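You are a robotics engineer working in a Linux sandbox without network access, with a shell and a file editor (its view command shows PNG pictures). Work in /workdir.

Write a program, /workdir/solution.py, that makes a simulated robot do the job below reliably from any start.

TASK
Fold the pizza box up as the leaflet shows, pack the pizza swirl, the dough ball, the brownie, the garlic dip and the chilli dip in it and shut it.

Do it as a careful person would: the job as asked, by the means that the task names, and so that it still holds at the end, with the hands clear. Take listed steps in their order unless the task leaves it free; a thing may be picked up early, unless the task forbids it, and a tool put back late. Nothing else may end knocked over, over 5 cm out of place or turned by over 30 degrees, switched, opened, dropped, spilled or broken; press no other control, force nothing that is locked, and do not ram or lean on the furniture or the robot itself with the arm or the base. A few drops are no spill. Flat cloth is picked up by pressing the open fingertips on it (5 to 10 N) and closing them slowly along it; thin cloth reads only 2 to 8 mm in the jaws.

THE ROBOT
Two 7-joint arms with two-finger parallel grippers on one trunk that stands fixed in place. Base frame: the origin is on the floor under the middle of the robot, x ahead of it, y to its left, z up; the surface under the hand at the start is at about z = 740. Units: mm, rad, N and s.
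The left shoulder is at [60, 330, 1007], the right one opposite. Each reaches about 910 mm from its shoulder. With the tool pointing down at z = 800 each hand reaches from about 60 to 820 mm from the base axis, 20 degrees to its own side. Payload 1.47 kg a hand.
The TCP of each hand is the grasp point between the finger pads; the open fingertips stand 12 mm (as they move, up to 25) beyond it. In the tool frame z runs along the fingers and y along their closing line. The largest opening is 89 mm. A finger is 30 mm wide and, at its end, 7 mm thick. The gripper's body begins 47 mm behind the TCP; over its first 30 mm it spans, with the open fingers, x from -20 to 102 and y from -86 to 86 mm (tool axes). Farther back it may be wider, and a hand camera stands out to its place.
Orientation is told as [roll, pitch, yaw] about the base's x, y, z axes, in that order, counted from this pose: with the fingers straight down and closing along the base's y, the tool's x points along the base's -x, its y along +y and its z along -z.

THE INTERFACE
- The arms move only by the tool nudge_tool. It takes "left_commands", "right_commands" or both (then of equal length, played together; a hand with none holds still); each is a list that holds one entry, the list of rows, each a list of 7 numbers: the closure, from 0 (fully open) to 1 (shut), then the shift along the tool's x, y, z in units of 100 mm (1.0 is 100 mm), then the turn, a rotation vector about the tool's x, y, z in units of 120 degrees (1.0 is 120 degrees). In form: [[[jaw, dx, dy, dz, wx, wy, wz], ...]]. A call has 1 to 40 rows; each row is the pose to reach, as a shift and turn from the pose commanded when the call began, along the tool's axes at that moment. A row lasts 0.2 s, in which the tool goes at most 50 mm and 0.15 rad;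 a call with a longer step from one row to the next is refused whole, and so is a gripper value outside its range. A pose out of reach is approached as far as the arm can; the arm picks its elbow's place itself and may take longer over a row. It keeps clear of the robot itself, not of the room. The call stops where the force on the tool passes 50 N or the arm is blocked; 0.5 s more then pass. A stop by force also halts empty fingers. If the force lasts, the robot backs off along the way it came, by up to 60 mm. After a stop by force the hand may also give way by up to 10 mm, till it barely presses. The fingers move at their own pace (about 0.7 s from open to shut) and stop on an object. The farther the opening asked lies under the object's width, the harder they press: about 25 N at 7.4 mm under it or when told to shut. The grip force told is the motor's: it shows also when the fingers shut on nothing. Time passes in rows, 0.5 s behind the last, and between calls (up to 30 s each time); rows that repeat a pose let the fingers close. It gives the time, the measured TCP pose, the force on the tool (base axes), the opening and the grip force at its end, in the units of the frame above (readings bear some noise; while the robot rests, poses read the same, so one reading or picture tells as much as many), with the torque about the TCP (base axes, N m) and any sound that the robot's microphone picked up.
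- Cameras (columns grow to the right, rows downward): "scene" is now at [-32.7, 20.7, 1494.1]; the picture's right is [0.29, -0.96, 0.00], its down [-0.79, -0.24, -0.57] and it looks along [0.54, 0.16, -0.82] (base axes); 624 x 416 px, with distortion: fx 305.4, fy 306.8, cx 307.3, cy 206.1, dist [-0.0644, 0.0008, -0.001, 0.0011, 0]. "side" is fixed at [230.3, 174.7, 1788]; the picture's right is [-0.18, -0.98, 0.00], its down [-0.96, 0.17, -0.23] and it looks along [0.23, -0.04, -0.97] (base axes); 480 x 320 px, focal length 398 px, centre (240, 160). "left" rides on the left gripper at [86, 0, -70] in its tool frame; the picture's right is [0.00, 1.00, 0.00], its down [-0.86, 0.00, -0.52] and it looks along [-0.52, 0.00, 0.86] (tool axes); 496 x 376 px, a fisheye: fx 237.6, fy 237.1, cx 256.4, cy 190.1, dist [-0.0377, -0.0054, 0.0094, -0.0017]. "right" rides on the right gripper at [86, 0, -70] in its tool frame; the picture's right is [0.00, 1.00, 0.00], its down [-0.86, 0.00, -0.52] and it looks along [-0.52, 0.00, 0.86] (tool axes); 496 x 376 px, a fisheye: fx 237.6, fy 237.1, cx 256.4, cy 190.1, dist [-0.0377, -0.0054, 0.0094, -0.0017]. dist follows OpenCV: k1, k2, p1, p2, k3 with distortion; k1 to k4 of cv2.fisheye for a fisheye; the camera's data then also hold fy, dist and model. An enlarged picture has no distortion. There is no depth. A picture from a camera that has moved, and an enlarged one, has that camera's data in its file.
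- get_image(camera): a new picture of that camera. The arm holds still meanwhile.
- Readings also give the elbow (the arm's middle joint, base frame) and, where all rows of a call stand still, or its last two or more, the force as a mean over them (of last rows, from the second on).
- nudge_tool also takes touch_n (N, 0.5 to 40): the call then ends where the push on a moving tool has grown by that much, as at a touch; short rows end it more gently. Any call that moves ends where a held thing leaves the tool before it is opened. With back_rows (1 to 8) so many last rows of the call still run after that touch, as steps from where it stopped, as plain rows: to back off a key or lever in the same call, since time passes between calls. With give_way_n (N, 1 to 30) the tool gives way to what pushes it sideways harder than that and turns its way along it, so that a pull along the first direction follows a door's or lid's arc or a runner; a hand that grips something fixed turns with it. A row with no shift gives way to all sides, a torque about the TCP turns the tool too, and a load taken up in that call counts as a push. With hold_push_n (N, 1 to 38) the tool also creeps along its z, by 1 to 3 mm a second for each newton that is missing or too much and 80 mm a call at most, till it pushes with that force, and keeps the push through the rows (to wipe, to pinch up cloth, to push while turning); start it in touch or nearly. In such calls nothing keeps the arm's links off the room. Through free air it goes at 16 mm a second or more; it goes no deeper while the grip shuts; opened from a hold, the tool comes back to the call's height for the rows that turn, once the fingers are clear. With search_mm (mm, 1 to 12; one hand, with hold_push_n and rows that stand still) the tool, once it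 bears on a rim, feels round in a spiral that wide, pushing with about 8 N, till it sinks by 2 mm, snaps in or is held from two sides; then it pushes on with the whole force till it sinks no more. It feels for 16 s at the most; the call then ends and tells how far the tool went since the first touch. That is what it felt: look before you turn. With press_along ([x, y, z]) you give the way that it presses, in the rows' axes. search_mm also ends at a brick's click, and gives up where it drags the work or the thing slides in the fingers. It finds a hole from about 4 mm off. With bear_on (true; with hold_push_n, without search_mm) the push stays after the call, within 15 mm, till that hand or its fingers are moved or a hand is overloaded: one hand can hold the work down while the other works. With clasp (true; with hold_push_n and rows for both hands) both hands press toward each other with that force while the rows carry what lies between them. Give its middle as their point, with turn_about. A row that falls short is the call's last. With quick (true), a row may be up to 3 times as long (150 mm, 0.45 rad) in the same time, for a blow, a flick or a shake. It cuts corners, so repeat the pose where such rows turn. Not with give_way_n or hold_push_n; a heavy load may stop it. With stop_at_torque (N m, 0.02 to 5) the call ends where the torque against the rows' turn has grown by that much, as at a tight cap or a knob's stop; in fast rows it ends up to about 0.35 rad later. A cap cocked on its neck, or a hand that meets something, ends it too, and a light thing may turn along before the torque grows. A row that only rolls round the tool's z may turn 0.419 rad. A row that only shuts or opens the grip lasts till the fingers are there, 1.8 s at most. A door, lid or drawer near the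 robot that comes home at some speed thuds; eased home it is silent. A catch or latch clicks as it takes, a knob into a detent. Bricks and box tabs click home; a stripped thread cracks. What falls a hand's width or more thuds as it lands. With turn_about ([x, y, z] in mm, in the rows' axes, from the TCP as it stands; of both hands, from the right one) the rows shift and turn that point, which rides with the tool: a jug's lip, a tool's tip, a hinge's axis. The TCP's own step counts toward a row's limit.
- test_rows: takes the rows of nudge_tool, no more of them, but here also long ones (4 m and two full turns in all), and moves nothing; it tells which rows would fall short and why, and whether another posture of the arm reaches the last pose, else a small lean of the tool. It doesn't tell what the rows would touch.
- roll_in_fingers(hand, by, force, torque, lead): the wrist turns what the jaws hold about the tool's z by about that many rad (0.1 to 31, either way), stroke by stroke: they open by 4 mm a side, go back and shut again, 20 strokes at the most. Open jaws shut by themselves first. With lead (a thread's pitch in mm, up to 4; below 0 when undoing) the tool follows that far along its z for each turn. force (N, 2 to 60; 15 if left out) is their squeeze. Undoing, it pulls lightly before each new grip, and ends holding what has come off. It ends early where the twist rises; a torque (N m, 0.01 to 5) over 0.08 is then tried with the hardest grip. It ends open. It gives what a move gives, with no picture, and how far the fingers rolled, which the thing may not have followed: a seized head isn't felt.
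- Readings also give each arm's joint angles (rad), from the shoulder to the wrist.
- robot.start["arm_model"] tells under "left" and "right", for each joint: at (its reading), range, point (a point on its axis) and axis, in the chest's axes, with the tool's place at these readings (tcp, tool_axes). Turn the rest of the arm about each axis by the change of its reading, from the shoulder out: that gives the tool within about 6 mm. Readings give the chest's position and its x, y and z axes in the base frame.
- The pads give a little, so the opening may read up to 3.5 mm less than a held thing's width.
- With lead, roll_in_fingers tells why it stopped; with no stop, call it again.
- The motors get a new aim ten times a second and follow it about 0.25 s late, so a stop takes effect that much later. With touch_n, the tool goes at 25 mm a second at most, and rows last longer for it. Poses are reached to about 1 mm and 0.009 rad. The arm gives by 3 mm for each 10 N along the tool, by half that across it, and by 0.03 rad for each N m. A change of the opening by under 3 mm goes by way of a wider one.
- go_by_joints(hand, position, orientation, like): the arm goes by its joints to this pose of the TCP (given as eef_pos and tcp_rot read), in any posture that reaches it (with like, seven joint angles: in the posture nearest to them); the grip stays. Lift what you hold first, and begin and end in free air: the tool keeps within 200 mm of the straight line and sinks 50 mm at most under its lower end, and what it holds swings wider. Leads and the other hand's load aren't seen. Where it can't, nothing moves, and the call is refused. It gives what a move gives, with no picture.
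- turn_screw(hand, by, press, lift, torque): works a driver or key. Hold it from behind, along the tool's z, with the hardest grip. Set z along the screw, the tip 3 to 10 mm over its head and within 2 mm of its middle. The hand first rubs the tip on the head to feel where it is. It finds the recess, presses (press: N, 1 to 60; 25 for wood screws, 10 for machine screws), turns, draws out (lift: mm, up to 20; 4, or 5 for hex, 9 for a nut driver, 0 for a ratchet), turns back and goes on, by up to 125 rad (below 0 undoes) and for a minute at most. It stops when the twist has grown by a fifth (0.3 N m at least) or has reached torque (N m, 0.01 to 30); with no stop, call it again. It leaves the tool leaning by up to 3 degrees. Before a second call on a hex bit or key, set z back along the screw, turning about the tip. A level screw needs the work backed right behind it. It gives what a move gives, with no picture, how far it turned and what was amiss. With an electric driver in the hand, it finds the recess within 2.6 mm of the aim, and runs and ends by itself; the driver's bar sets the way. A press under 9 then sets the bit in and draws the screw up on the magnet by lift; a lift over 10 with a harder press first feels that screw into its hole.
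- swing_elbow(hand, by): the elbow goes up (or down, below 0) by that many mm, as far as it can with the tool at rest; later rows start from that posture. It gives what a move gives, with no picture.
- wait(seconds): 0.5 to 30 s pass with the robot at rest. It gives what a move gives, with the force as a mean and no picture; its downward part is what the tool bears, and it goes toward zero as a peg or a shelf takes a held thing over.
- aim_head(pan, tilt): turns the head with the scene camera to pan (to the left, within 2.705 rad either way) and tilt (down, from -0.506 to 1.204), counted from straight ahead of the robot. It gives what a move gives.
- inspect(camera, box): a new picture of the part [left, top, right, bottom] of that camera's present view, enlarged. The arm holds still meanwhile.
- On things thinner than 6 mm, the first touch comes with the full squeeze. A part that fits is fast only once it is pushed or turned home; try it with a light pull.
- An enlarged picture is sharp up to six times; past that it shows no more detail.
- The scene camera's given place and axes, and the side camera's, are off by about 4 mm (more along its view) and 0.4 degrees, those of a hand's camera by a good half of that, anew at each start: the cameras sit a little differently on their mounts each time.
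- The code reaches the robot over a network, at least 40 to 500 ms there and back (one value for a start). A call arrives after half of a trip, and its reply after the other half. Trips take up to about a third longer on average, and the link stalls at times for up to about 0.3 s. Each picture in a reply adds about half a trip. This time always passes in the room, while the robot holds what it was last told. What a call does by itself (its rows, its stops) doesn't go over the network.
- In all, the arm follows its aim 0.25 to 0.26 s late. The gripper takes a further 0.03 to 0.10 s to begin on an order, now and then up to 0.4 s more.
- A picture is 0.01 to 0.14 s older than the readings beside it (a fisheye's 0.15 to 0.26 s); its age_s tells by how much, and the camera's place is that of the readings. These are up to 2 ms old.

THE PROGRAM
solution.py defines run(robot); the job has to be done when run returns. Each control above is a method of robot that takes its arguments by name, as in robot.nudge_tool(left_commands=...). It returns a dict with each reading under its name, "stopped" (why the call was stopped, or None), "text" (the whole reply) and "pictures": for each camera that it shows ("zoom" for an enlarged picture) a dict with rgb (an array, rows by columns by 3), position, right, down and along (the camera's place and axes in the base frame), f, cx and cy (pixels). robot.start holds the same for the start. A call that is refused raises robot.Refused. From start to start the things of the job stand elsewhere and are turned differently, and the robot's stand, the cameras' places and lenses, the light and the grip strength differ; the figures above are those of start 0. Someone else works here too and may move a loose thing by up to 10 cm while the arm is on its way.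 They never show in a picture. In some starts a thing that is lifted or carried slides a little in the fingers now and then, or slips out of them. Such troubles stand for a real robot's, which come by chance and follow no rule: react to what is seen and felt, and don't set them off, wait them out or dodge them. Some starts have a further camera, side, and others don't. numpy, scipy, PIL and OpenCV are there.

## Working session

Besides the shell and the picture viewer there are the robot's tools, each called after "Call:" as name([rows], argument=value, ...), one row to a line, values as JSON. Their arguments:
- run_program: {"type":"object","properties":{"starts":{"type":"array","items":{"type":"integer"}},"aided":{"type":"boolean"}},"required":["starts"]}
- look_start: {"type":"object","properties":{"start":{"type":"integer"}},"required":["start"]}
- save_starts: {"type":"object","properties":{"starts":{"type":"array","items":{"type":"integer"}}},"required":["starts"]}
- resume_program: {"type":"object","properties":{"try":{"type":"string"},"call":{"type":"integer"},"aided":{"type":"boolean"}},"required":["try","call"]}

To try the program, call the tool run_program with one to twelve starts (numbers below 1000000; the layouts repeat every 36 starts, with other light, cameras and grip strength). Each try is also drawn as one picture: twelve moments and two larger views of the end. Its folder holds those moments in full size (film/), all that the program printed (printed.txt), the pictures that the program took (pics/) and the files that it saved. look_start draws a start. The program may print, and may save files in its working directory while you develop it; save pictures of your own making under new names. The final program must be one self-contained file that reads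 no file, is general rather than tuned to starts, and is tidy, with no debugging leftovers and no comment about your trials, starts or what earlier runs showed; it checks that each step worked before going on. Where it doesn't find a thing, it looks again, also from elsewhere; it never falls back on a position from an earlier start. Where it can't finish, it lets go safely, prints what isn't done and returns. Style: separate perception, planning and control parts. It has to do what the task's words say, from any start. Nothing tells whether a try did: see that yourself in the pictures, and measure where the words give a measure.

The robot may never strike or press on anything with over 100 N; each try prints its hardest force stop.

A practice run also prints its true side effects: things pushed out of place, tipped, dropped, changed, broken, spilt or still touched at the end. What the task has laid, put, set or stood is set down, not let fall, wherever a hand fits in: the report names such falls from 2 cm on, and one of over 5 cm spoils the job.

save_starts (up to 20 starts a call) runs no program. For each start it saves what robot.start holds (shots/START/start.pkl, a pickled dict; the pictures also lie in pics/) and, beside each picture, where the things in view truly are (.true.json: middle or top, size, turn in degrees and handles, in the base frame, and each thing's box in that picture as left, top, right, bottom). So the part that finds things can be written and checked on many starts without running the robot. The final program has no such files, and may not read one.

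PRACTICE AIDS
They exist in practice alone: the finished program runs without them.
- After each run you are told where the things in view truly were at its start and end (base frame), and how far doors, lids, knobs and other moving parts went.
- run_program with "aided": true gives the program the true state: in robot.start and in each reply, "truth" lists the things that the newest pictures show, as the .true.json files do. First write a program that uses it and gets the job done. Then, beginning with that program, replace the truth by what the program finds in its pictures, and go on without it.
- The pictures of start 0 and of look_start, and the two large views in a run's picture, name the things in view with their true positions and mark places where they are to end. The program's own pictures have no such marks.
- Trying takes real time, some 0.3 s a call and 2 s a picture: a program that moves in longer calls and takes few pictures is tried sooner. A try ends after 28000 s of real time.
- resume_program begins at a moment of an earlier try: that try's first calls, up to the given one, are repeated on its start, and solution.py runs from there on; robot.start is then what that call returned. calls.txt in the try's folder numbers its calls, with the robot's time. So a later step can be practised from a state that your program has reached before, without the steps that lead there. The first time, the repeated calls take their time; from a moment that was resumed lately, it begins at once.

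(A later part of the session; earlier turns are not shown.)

```bash
cd /workdir; ls; wc -l src/*; cat src/p0_model.py src/p1_see.py
```

```text
dev
geo.py
lay0.png
lay1.png
leaf.png
out.txt
pics
rect.png
runs
sheet_scene0.png
sheet_scene1.png
sheet_side0.png
sheet_side1.png
shots
solution.py
src
start0
summ.py
v.png
  221 src/p0_model.py
  422 src/p1_see.py
  376 src/p2_plan.py
  278 src/p3_ctl.py
  426 src/p4_job.py
 1723 total
"""Fold a flat pizza box, pack five things in it and shut it, with two arms.

The file has five parts: models (card, arms), perception, planning, control and the job.

Box frame: origin on the table under the middle of the box's floor, Y toward the front wall,
X toward the far side wall, Z up. Lengths are in mm, angles in degrees, forces in N.
"""
import re
from collections import namedtuple
from contextlib import suppress
from functools import partial

import cv2
import numpy as np
from scipy.optimize import least_squares
from scipy.spatial.transform import Rotation

# =============================================================================================
# Models
# =============================================================================================

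HANDS = ("left", "right")
OTHER = {"left": "right", "right": "left"}
TABLE_Z = 740.0
CARD = 3.0
X, Y, Z = np.eye(3)


class Trouble(Exception):
    """A step did not work."""


def vec(*values):
    return np.array(values, float)


def sin(angle):
    return np.sin(np.radians(angle))


def cos(angle):
    return np.cos(np.radians(angle))


def unit(v):
    return v / np.maximum(np.linalg.norm(v, axis=-1, keepdims=True), 1e-9)


def turn(axis, angle):
    return Rotation.from_rotvec(np.asarray(axis) * np.radians(angle)).as_matrix()


def wrap(angle, middle=0.0):
    return (angle - middle + 180) % 360 - 180 + middle


class Frame:
    """A place and a heading on the table."""

    def __init__(self, x=0.0, y=0.0, yaw=0.0):
        self.x, self.y, self.yaw = x, y, yaw
        self.origin = vec(x, y, TABLE_Z)
        self.axes = turn(Z, yaw)

    def to_base(self, points):
        return np.asarray(points, float) @ self.axes.T + self.origin

    def from_base(self, points):
        return (np.asarray(points, float) - self.origin) @ self.axes

    def gap(self, other):
        """How far the two frames' boxes lie apart, the turn counted at the lid."""
        return np.hypot(self.x - other.x, self.y - other.y) + 4 * abs(wrap(self.yaw - other.yaw))


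class Panel:
    """One flat piece of the blank, with the crease that joins it to its parent."""

    def __init__(self, parent, hinge, out, outline):
        self.parent, self.hinge, self.out = parent, vec(*hinge, CARD / 2), out
        self.outline = np.array(outline, float)
        self.length = np.max((self.outline - self.hinge[:2]) @ out[:2])
        sense = np.sign(cv2.contourArea(self.outline.astype(np.float32), True))
        rim, normal = [], []
        for a, b in zip(self.outline, np.roll(self.outline, -1, 0)):
            count = max(1, round(np.linalg.norm(b - a) / 4))
            along = unit(b - a)
            rim += [a + (b - a) * (i + 0.5) / count for i in range(count)]
            normal += [sense * vec(along[1], -along[0])] * count
        self.rim = np.c_[rim, np.zeros(len(rim))]
        self.normal = np.c_[normal, np.zeros(len(rim))]
        low, high = self.outline.min(0), self.outline.max(0)
        grid = np.mgrid[low[0] + 2:high[0]:7, low[1] + 2:high[1]:7].reshape(2, -1).T
        inner = [p for p in grid if cv2.pointPolygonTest(self.outline.astype(np.float32), tuple(p), True) > 1.5]
        self.face = np.c_[np.r_[inner, (self.rim - 1.5 * self.normal)[:, :2]], np.full(len(inner) + len(rim), CARD / 2)]


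def die_cut():
    """The blank's panels, parents first."""
    def strip(half, y0, y1):
        return [(-half, y0), (half, y0), (half, y1), (-half, y1)]

    tabbed = [(87.2, 206.7), (67, 206.7), (65, 209.8), (36, 209.8), (34, 206.7)]
    panels = {
        "floor": Panel(None, (0, 0), Y, strip(91.5, -96.5, 96.5)),
        "front wall": Panel("floor", (0, 96.5), Y, strip(92.5, 96.5, 149.5)),
        "wall top": Panel("front wall", (0, 149.5), Y, strip(88.7, 149.5, 156.3)),
        "inner wall": Panel("wall top", (0, 156.3), Y, [(-87.2, 156.3), (87.2, 156.3)] + tabbed + [(-x, y) for x, y in tabbed[::-1]]),
        "back wall": Panel("floor", (0, -96.5), -Y, strip(91.4, -149.7, -96.5)),
        "lid": Panel("back wall", (0, -149.7), -Y, strip(88.2, -333, -149.7)),
        "flap": Panel("lid", (0, -333), -Y, [(-82, -333), (82, -333), (70.5, -377.5), (-70.5, -377.5)]),
    }
    side = [(91.5, -93.5), (144.4, -93.5), (144.4, 93.5), (91.5, 93.5)]
    ear = [(94.8, 93.3), (142.4, 93.3), (142.4, 133), (132.6, 153), (94.8, 153)]
    wing = [(87, -156), (97, -158.4), (105, -164.5), (114, -174), (123, -188.5), (131.8, -205), (131.8, -309),
            (87, -326)]
    for name, s in (("far", 1), ("near", -1)):
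        panels[f"{name} side"] = Panel("floor", (91.5 * s, 0), s * X, np.multiply(side, (s, 1)))
        panels[f"{name} wing"] = Panel("lid", (87 * s, -260), s * X, np.multiply(wing, (s, 1)))
        for end, e in (("front", 1), ("back", -1)):
            panels[f"{name} {end} ear"] = Panel(f"{name} side", (118 * s, 93.3 * e), e * Y, np.multiply(ear, (s, e)))
    return panels


PANELS = die_cut()


def folded(angles):
    """For each panel, the rotation and shift that carry it from the flat blank to its place."""
    places = {}
    for name, panel in PANELS.items():
        rot, shift = places.get(panel.parent, (np.eye(3), np.zeros(3)))
        own = turn(np.cross(panel.out, Z), angles.get(name, 0.0))
        places[name] = rot @ own, rot @ (panel.hinge - own @ panel.hinge) + shift
    return places


def placed(places, name, points):
    rot, shift = places[name]
    return points @ rot.T + shift


def carried_by(name):
    """A panel and all that hang on it."""
    return [name] + [n for child, p in PANELS.items() if p.parent == name for n in carried_by(child)]


Food = namedtuple("Food", "length width height")
FOODS = {
    "pizza swirl": Food(53, 53, 23),
    "dough ball": Food(46, 46, 29),
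    "brownie": Food(48, 42, 21),
    "garlic dip": Food(47, 47, 24),
    "chilli dip": Food(47, 47, 24),
}
BOARD = 10.0

TOOL_DOWN = np.diag([-1.0, 1.0, -1.0])
FULL_OPENING = 89.0
WRIST = vec(0, 0, -271)
HAND_PARTS = [(WRIST, 55), (vec(86, 0, -90), 30), (vec(-70, 0, -120), 24), (vec(0, 48, -85), 38), (vec(0, -48, -85), 38),
              (vec(0, 55, -45), 20), (vec(0, -55, -45), 20)]
NEAREST, FIRM_REACH, REACH = 230.0, 665.0, 715.0
MOST_YIELD = 32.0


def finger_reach(opening):
    """How far the fingertips stand beyond the TCP: the fingers swing on parallel links."""
    return np.sqrt(55 ** 2 - (opening / 2 - 9.035) ** 2) - 30.04


class ArmModel:
    """Kinematics and springiness of one arm."""

    JOINT_GIVE = vec(0.8, 1.2, 1.3, 0.8, 1.5, 2.0, 1.0) * 1e-6

    def __init__(self, start, hand):
        model, chest = start["arm_model"][hand], vec(*start["chest position"])
        self.zero, self.axes = vec(*model["at"]), unit(np.array(model["axis"], float))
        self.points = np.array(model["point"]) + chest
        self.tcp = vec(*model["tcp"]) + chest
        self.shoulder = self.points[0]

    def chain(self, joints):
        """The joints' axes and points, and the TCP, at these joint angles."""
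        rot, shift, axes, points = np.eye(3), np.zeros(3), [], []
        for axis, point, change in zip(self.axes, self.points, np.array(joints) - self.zero):
            axes.append(rot @ axis)
            points.append(rot @ point + shift)
            step = Rotation.from_rotvec(axes[-1] * change).as_matrix()
            rot, shift = step @ rot, step @ (shift - points[-1]) + points[-1]
        return np.array(axes), np.array(points), rot @ self.tcp + shift

    def give(self, joints):
        """How far the tool yields to a force, in mm per N, as a matrix in base axes."""
        axes, points, tcp = self.chain(joints)
        jacobian = np.cross(axes, tcp + 22 * unit(tcp - points[6]) - points).T
        return jacobian @ np.diag(self.JOINT_GIVE) @ jacobian.T + 0.2 * np.eye(3)


def tool_pose(reading, hand):
    rot = Rotation.from_euler("xyz", reading[f"{hand}_tcp_rot"]).as_matrix() @ TOOL_DOWN
    return vec(*reading[f"{hand}_eef_pos"]), rot


def robot_capsules(arms, reading):
    """Both arms and grippers as (end, end, radius, owner), for telling what they hide."""
    capsules = []
    for hand, arm in arms.items():
        _, p, _ = arm.chain(reading[f"{hand}_joint angles"])
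        tcp, rot = tool_pose(reading, hand)
        half = reading[f"{hand}_width"] / 2
        capsules += [(p[0] - 270 * Z, p[0], 75, None), (p[0], p[3], 85, None), (p[3], p[4], 95, None),
                     (p[4], p[6], 65, hand)]
        parts = [((0, -35, -72), (0, 35, -72), 38, None), ((0, -25, -120), (0, 25, -120), 42, hand),
                 ((86, 0, -70), (30, 0, -110), 24, hand), ((-70, 0, -100), (-30, 0, -120), 24, hand)]
        for s in (-1, 1):
            parts += [((0, s * (half + 4), 16), (0, s * (half + 8), -20), 19, None),
                      ((0, s * (half + 14), -20), (0, s * (half / 2 + 36), -50), 22, None)]
        capsules += [(tcp + rot @ a, tcp + rot @ b, r, owner) for a, b, r, owner in parts]
    return capsules


# =============================================================================================
# Perception
# =============================================================================================

class View:
    """One picture with its camera. `mounts` holds each camera's estimated mounting error."""

    def __init__(self, camera, picture, reading, arms, mounts):
        self.camera, self.data, self.mounts = camera, picture, mounts
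        self.rgb = cv2.GaussianBlur(picture["rgb"].astype(np.float32), (0, 0), 0.7)
        self.warmth = (self.rgb[..., 0] - self.rgb[..., 2]) / (self.rgb.sum(-1) + 15)
        self.axes = np.array([picture[k] for k in ("right", "down", "along")], float)
        self.position = vec(*picture["position"])
        self.capsules = [c[:3] for c in robot_capsules(arms, reading) if c[3] != camera]

    def rays(self, points):
        error = self.mounts[self.camera]
        return ((points - self.position) @ self.axes.T - error[:3]) @ turn(error[3:], 1)

    def project(self, points):
        x, y, z = np.moveaxis(self.rays(points), -1, 0)
        data = self.data
        if data.get("model") == "fisheye":
            r = np.maximum(np.hypot(x, y), 1e-9)
            t = np.minimum(np.arctan2(r, z), 1.5)
            scale = t * (1 + sum(k * t ** (2 * i + 2) for i, k in enumerate(data["dist"]))) / r
            u, v = x * scale, y * scale
        else:
            u, v = np.clip(x / np.maximum(z, 1), -1.8, 1.8), np.clip(y / np.maximum(z, 1), -1.8, 1.8)
            if "dist" in data:
                k1, k2, p1, p2, k3 = data["dist"]
                r2 = u * u + v * v
                radial = 1 + k1 * r2 + k2 * r2 ** 2 + k3 * r2 ** 3
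                u, v = (u * radial + 2 * p1 * u * v + p2 * (r2 + 2 * u * u),
                        v * radial + p1 * (r2 + 2 * v * v) + 2 * p2 * u * v)
        return np.stack([data["f"] * u + data["cx"], data.get("fy", data["f"]) * v + data["cy"]], -1)

    def pixels_per_mm(self, points):
        return self.data["f"] / np.linalg.norm(points - self.position, axis=-1)

    def sees(self, points):
        """Which points lie in the picture and are not hidden by the robot."""
        size = np.array(self.rgb.shape[1::-1])
        pixels = self.project(points)
        ok = np.all((pixels > 3) & (pixels < size - 4), -1)
        if self.data.get("model") == "fisheye":
            ok &= unit(self.rays(points))[..., 2] > cos(58)
        sight = points - self.position
        length = np.linalg.norm(sight, axis=-1)
        sight = sight / length[..., None]
        for a, b, radius in self.capsules:
            for centre in np.linspace(a, b, int(2 * np.linalg.norm(b - a) / radius) + 2) - self.position:
                depth = np.clip(sight @ centre, 0, length)
                ok &= centre @ centre - 2 * depth * (sight @ centre) + depth ** 2 > radius ** 2
        return ok

    @staticmethod
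    def sample(image, pixels):
        grid = pixels.astype(np.float32).reshape(len(pixels), -1, 2)
        values = cv2.remap(image, grid, None, cv2.INTER_LINEAR, borderMode=cv2.BORDER_REPLICATE)
        return values.reshape(pixels.shape[:-1] + image.shape[2:])

    def cardness(self, frame):
        """A picture that is 1 on brown card and 0 on grey things, scaled by the levels near the box."""
        points = frame.to_base(np.mgrid[-200:200:8, -380:260:8, 2:3].reshape(3, -1).T)
        warmth = self.sample(self.warmth, self.project(points))[self.sees(points)]
        if len(warmth) < 50:
            return np.zeros_like(self.warmth)
        grey = np.percentile(self.warmth[self.rgb.sum(-1) > 100], 10)
        brown = grey + 0.18
        for _ in range(3):
            warm = warmth > (grey + brown) / 2
            grey = np.median(warmth[~warm]) if (~warm).sum() > 20 else grey
            brown = np.median(warmth[warm]) if warm.sum() > 20 else brown
        return (self.warmth - grey) / max(brown - grey, 0.12)

    def colours(self, points):
        """log(R/B), log(R/G) and the log of the brightness at these points."""
        r, g, b = np.moveaxis(np.log(self.sample(self.rgb, self.project(points)) + 4), -1, 0)
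        return np.stack([r - b, r - g, (r + g + b) / 3], -1)

    def silhouette(self, frame, angles, names):
        mask, places = np.zeros(self.warmth.shape, np.uint8), folded(angles)
        for name in names:
            for height in (0, CARD):
                pixels = self.project(frame.to_base(placed(places, name, PANELS[name].rim + height * Z)))
                cv2.fillPoly(mask, [np.round(pixels * 8).astype(np.int32)], 255, shift=3)
        return mask


def table_grid(xs, ys, height):
    """Base-frame points of a level grid; rows run along x."""
    return np.stack(np.broadcast_arrays(xs[:, None], ys[None, :], TABLE_Z + height), -1).astype(float)


def search_box(views, angles, guess, yaws, radius):
    """Coarse pose of the box: its shadow on the table plane is matched to where the card shows."""
    step, half = 4.0, 420
    xs = guess.x + np.arange(-half - radius, half + radius + 1, step)
    ys = guess.y + np.arange(-half - radius, half + radius + 1, step)
    grid, places = table_grid(xs, ys, CARD), folded(angles)
    evidence = [((2 * np.clip(v.sample(v.cardness(guess), v.project(grid)), 0, 1) - 1) * v.sees(grid)).astype(np.float32)
                for v in views]
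    best = (-np.inf, guess)
    for yaw in yaws:
        frame, score = Frame(guess.x, guess.y, yaw), 0
        for view, seen in zip(views, evidence):
            shape = np.zeros((int(2 * half / step) + 1,) * 2, np.float32)
            for name, panel in PANELS.items():
                points = frame.to_base(placed(places, name, panel.rim + CARD * Z))
                drop = np.maximum(view.position[2] - points[:, 2:], 20)
                shadow = view.position + (points - view.position) * (view.position[2] - TABLE_Z - CARD) / drop
< truncated lines 362-395 >
..., 25)
    level = along(cardness, offsets) - 0.5
    falls = (level[:, :-1] > 0) & (level[:, 1:] <= 0)
    falls &= (along(cardness, offsets - span[:, None]) > 0.65)[:, :-1]
    falls &= (along(cardness, offsets + span[:, None]) < 0.35)[:, 1:]
    i, k = np.arange(len(points)), np.argmin(np.where(falls, np.abs(offsets[:, :-1]), np.inf), 1)
    share = level[i, k] / np.maximum(level[i, k] - level[i, k + 1], 1e-6)
    found = pixels + normals * (offsets[i, k] + share * (offsets[i, k + 1] - offsets[i, k]))[:, None]
    ok = keep & falls.any(1)
    return Edges(view, points[ok], normals[ok], found[ok], 1 / np.hypot(0.4, 0.5 * scale[ok]), keep.sum())


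def fit_box(views, angles, firm, guess, calibrate=False):
    """The pose that lays the model's outline on the pictures' edges, or None where they don't bear it out.

    With `calibrate`, the mounting errors of the cameras are fitted along with it.
    """
    mounts = views[0].mounts
    cameras = sorted({v.camera for v in views}) if calibrate else []
    spread = np.concatenate([[30, 30, 10]] + [vec(3, 3, 3, 0.3, 0.3, 0.3) * (0.6 if c in HANDS else 1) for c in cameras])
    prior = np.r_[guess.x, guess.y, guess.yaw, np.zeros(6 * len(cameras))]
    values = np.concatenate([prior[:3]] + [mounts[c] for c in cameras])

    def misfit(trial, matches):
        for i, camera in enumerate(cameras):
            mounts[camera] = trial[3 + 6 * i:9 + 6 * i]
        frame = Frame(*trial[:3])
        errors = np.concatenate([np.sum((m.view.project(frame.to_base(m.points)) - m.pixels) * m.normals, 1) * m.weights
                                 for m in matches])
        return np.r_[errors / (1 + errors ** 2 / 2) ** 0.25 / 3, (trial - prior) / spread]

    for gate in (14, 8, 4, 2.5):
        matches = [match_edges(v, Frame(*values[:3]), angles, firm, gate) for v in views]
        result = least_squares(misfit, values, args=(matches,), x_scale=spread, max_nfev=12)
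        values = result.x
    misfit(values, matches)
    doubt = np.sqrt(np.diag(np.linalg.inv(result.jac[:, :3].T @ result.jac[:, :3])))
    share = sum(len(m.points) for m in matches) / max(1, sum(m.expected for m in matches))
    return Frame(*values[:3]) if share > 0.45 and max(doubt[0], doubt[1], 3 * doubt[2]) < 1.0 else None


def possible_angles(views, frame, angles, name, candidates):
    """The candidate angles at which a panel would not cover anything that shows as bare table."""
    pictures = [v.cardness(frame) for v in views]
    bare = []
    for angle in candidates:
        places = folded({**angles, name: angle})
        parts = [name] if "side" in name else [n for n in carried_by(name) if "wing" not in n or n == name]
        points = frame.to_base(np.concatenate([placed(places, n, PANELS[n].face) for n in parts]))
        misses = np.any([(v.sample(c, v.project(points)) < 0.3) & v.sees(points) for v, c in zip(views, pictures)], 0)
        bare.append(misses.mean())
    return candidates[np.array(bare) < min(bare) + 0.02]


def blur(image, sigma):
    return cv2.GaussianBlur(image, (0, 0), sigma)


def ramp(values, zero, one):
    return np.clip((values - zero) / (one - zero), 0, 1)


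def flat_depth(frame, points):
    """How deep points of the table lie inside the flat blank's outline; negative outside."""
    cell, corner = 2.0, vec(-200, -430)
    mask = np.zeros((200, 350), np.uint8)
    for panel in PANELS.values():
        cv2.fillPoly(mask, [np.round((panel.outline - corner)[:, ::-1] / cell).astype(np.int32)], 1)
    mask = cv2.morphologyEx(mask, cv2.MORPH_CLOSE, np.ones((5, 5)))
    depth = cv2.distanceTransform(mask, cv2.DIST_L2, 3) - cv2.distanceTransform(1 - mask, cv2.DIST_L2, 3)
    return cell * View.sample(depth, (frame.from_base(points)[..., :2] - corner)[..., ::-1] / cell)


def table_tints(views, frame):
    """For each camera, the colour of the bare table around the flat blank."""
    points = frame.to_base(np.mgrid[-190:190:5, -400:240:5, 0:1].reshape(3, -1).T)
    points = points[np.abs(flat_depth(frame, points) + 20) < 14]
    return {camera: np.median(np.concatenate([v.colours(points)[v.sees(points)] for v in views if v.camera == camera]), 0)
            for camera in {v.camera for v in views}}


class Room:
    """The table's near edge, the wall at its left end and what stands on it, seen while the blank lies flat."""

    CELL = 4.0

    def __init__(self, views, frame, tints):
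        self.xs, self.ys = np.arange(80, 1000, self.CELL), np.arange(-600, 800, self.CELL)
        grid = table_grid(self.xs, self.ys, 0)
        depth = flat_depth(frame, grid)
        seen = [cv2.erode(v.sees(grid).astype(np.uint8), np.ones((3, 3))) > 0 for v in views]
        colours = [blur(v.colours(grid) - tints[v.camera], 0.8) for v in views]
        self.edge, self.slope = self.find_edge(seen, colours, depth, frame)
        self.wall = self.find_wall(views)
        plain, odd = np.zeros(depth.shape), np.zeros(depth.shape)
        for visible, colour in zip(seen, colours):
            table = np.hypot(colour[..., 0], colour[..., 1]) < 0.045
            card = np.hypot(colour[..., 0] - 0.52, colour[..., 1] - 0.2) < 0.12
            between = (np.abs(colour[..., 1] - 0.385 * colour[..., 0]) < 0.03) & (colour[..., 0] < 0.6)
            usual = np.where(np.abs(depth) < 9, between, np.where(depth > 0, card, table))
            plain += visible & usual
            odd += visible & ~usual
        blocked = ((odd > 1.5 * plain) & (self.inland(grid) > 12)).astype(np.uint8)
        blocked = cv2.morphologyEx(blocked, cv2.MORPH_OPEN, np.ones((4, 4)))
        self.blocked = cv2.morphologyEx(blocked, cv2.MORPH_CLOSE, np.ones((7, 7)))
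        self.distance = self.CELL * (cv2.distanceTransform(1 - self.blocked, cv2.DIST_L2, 5)
                                     - cv2.distanceTransform(self.blocked, cv2.DIST_L2, 5))

    def find_edge(self, seen, colours, depth, frame):
        """The farthest long line short of the blank's middle at which the picture turns from dark to light."""
        usable = [visible & (depth < -8) for visible in seen]
        rise = sum(ok * np.clip(np.gradient(c[..., 2], axis=0), 0, 0.08) for ok, c in zip(usable, colours))
        rise = (rise / np.maximum(sum(usable), 1)).astype(np.float32)
        slopes, starts = np.linspace(-0.2, 0.2, 41), np.arange(100, frame.x - 20, 2.0)
        rows = (starts[:, None, None] + slopes[:, None] * self.ys - self.xs[0]) / self.CELL
        score = View.sample(rise, np.stack(np.broadcast_arrays(np.arange(len(self.ys)), rows), -1)).sum(-1)
        slope = np.argmax(score.max(0))
        line = score[:, slope]
        peaks = (line > 0.5 * line.max()) & (line >= np.roll(line, 1)) & (line >= np.roll(line, -1))
        return starts[peaks][-1], slopes[slope]

    def find_wall(self, views):
        """The y of the dark joint between the table and the wall; far off if there is none."""
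        ys = np.arange(400, 900, 2.0)
        grid = table_grid(self.edge + np.arange(30, 500, 8.0), ys, 0)
        dips = []
        for view in views:
            hidden = ~view.sees(grid)
            light = np.ma.median(np.ma.array(view.colours(grid)[..., 2], mask=hidden | (hidden.mean(0) > 0.7)), axis=0)
            dips.append((np.minimum(light[:-36], light[36:]) - light[18:-18]).filled(0))
        dip = np.maximum(dips, 0).sum(0)
        return ys[18 + np.argmax(dip)] + 6 if dip.max() > 0.1 else ys[-1]

    def inland(self, points):
        """How far points lie beyond the table's near edge."""
        return points[..., 0] - self.edge - self.slope * points[..., 1]

    def clearance(self, points):
        """How far points lie from the nearest thing on the table."""
        i = np.clip(np.round((points[..., 0] - self.xs[0]) / self.CELL).astype(int), 0, len(self.xs) - 1)
        j = np.clip(np.round((points[..., 1] - self.ys[0]) / self.CELL).astype(int), 0, len(self.ys) - 1)
        return self.distance[i, j]


Sighting = namedtuple("Sighting", "point yaw score")


def food_likeness(name, colour, cell):
    """How much each pixel looks like the top of this food, or like the rim of this dip."""
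    if name in ("pizza swirl", "dough ball"):
        colour = blur(colour, 2 / cell)
    warm, red, light = np.moveaxis(colour, -1, 0)
    redder_than_card = red - 0.385 * warm
    if name == "pizza swirl":
        return ramp(warm, 0.62, 0.85) * ramp(red, 0.28, 0.36)
    if name == "dough ball":
        return ramp(warm, 0.54, 0.66) * ramp(redder_than_card, 0.025, -0.005) * ramp(red, 0.17, 0.21)
    if name == "brownie":
        dark, on_card = ramp(light - blur(light, 40 / cell), -0.15, -0.4), ramp(blur(warm, 40 / cell), 0.3, 0.4)
        return ramp(redder_than_card, 0.03, 0.07) * np.maximum(dark, on_card * ramp(redder_than_card, 0.4, 0.3))
    return ramp(-red, 0.02, 0.14) if name == "garlic dip" else ramp(redder_than_card, 0.06, 0.2)


def food_pattern(name, yaw, cell):
    """A filter that adds up what belongs to the food and takes off what lies beside it."""
    food = FOODS[name]
    x, y = cell * np.mgrid[-int(44 / cell):int(44 / cell) + 1, -int(44 / cell):int(44 / cell) + 1]
    beyond = np.hypot(x, y) - food.length / 2
    if name == "brownie":
        beyond = np.maximum(abs(x * cos(yaw) + y * sin(yaw)) - food.length / 2,
                            abs(y * cos(yaw) - x * sin(yaw)) - food.width / 2)
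    own = ramp(beyond, 0, -2) * (ramp(beyond, -7, -5) if "dip" in name else 1)
    beside = ramp(beyond, -1, 1) * (beyond < 8) + ((beyond < -9) if "dip" in name else 0)
    return (own / own.sum() - beside / beside.sum()).astype(np.float32)


def find_food(views, tints, name, around, radius, ground=BOARD):
    """The best sighting of a food within `radius` of a base-frame point, or None."""
    cell, food = 1.0 if radius < 100 else 2.0, FOODS[name]
    xs, ys = (c + np.arange(-radius - 45, radius + 46, cell) for c in around[:2])
    grid = table_grid(xs, ys, ground + food.height * (1 if "dip" in name else 0.55))
    likeness, weight = 0, 1e-6
    for view in views:
        sharpness = view.sees(grid) * view.pixels_per_mm(grid) ** 2
        likeness = likeness + sharpness * food_likeness(name, view.colours(grid) - tints[view.camera], cell)
        weight = weight + sharpness
    likeness = (likeness / weight).astype(np.float32)
    best = None
    for yaw in (range(0, 180, 3 if radius < 100 else 15) if name == "brownie" else [0]):
        score = cv2.filter2D(likeness, -1, food_pattern(name, yaw, cell), borderType=cv2.BORDER_CONSTANT)
        score[np.hypot(grid[..., 0] - around[0], grid[..., 1] - around[1]) > radius] = 0
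        i, j = np.unravel_index(np.argmax(score), score.shape)
        if score[i, j] > (best.score if best else 0.42):
            best = Sighting(grid[i, j], yaw, score[i, j])
    return best


class Eyes:
    """Takes the pictures and keeps track of the box: its pose and the angles of its creases."""

    def __init__(self, robot, arms):
        self.robot, self.arms, self.reading = robot, arms, robot.start
        self.mounts = {camera: np.zeros(6) for camera in ("scene",) + HANDS}
        self.frame, self.angles, self.firm, self.lid_down = Frame(450, 100, 0), {}, list(PANELS), False
        self.tints, self.room, self.scene = {}, None, None

    def view(self, camera):
        picture = self.robot.get_image(camera=camera)["pictures"][camera]
        view = View(camera, picture, self.reading, self.arms, self.mounts)
        if camera == "scene":
            self.scene = view
        return view

    def close_up(self, points):
        """An enlarged scene picture that holds these base-frame points."""
        size = np.array(self.scene.rgb.shape[1::-1])
        pixels = self.scene.project(points)
        half = size / 2 * np.clip(np.max(np.ptp(pixels, axis=0) / size) * 1.15, 0.17, 1)
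        middle = np.clip((pixels.min(0) + pixels.max(0)) / 2, half, size - half)
        reply = self.robot.inspect(camera="scene", box=[int(v) for v in np.r_[middle - half, middle + half]])
        return View("scene", reply["pictures"]["zoom"], self.reading, self.arms, self.mounts)

    def model(self):
        """The creases' angles and the panels that can be measured by. Pressing the lid flat may tip the tray up."""
        if self.lid_down and "back wall" in self.angles:
            return {**self.angles, "back wall": 0, "lid": 0}, [n for n in carried_by("lid") if n == "lid" or n not in self.angles]
        return self.angles, self.firm

    def box_views(self, hands=HANDS):
        angles, firm = self.model()
        outline = np.concatenate([placed(folded(angles), name, PANELS[name].rim) for name in firm])
        return [self.close_up(self.frame.to_base(outline))] + [self.view(hand) for hand in hands]

    def find_blank(self):
        """Searches the table for the flat blank; tells whether it was found."""
        views = [self.view(camera) for camera in self.mounts]
        guess = search_box(views, {}, self.frame, np.arange(-88, 89, 4), 360)
        frame = fit_box(views, {}, self.firm, guess, calibrate=True)
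        self.frame = frame or self.frame
        return views if frame else None

    def calibrate(self, views):
        """Fits the cameras' mounts to pictures of the flat blank, and maps the table around it."""
        frame = fit_box(views, {}, self.firm, self.frame, calibrate=True)
        if frame:
            self.frame, self.tints = frame, table_tints(views, frame)
            self.room = Room(views, frame, self.tints)
        return frame is not None

    def locate(self, cameras=HANDS, held=False):
        """Measures the box's pose anew and gives the pictures.

        A box that is held down keeps its pose if too little of it shows. A free one is searched for; None if in vain.
        """
        views = self.box_views(cameras)
        frame = fit_box(views, *self.model(), self.frame)
        if held and (frame is None or frame.gap(self.frame) > 25):
            return views
        if frame is None:
            wide = [self.view("scene")] + views[1:]
            guess = search_box(wide, self.angles, self.frame, self.frame.yaw + np.arange(-42, 43, 3), 140)
            frame = fit_box(wide, self.angles, self.firm, guess)
        self.frame = frame or self.frame
        return views if frame else None

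    def angle_range(self, views, name, lowest=0, highest=130):
        """The least and the greatest angle at which the pictures allow a panel to stand."""
        allowed = possible_angles(views, self.frame, self.model()[0], name, np.arange(lowest, highest + 1, 2))
        return allowed.min(), allowed.max()

    def mark(self, angles, firm=False):
        """Notes new angles of creases, and whether those panels stand exactly enough to measure the box by."""
        self.angles.update(angles)
        moved = [n for name in angles for n in carried_by(name)]
        self.firm = [n for n in self.firm if n not in moved] + (list(angles) if firm else [])
```

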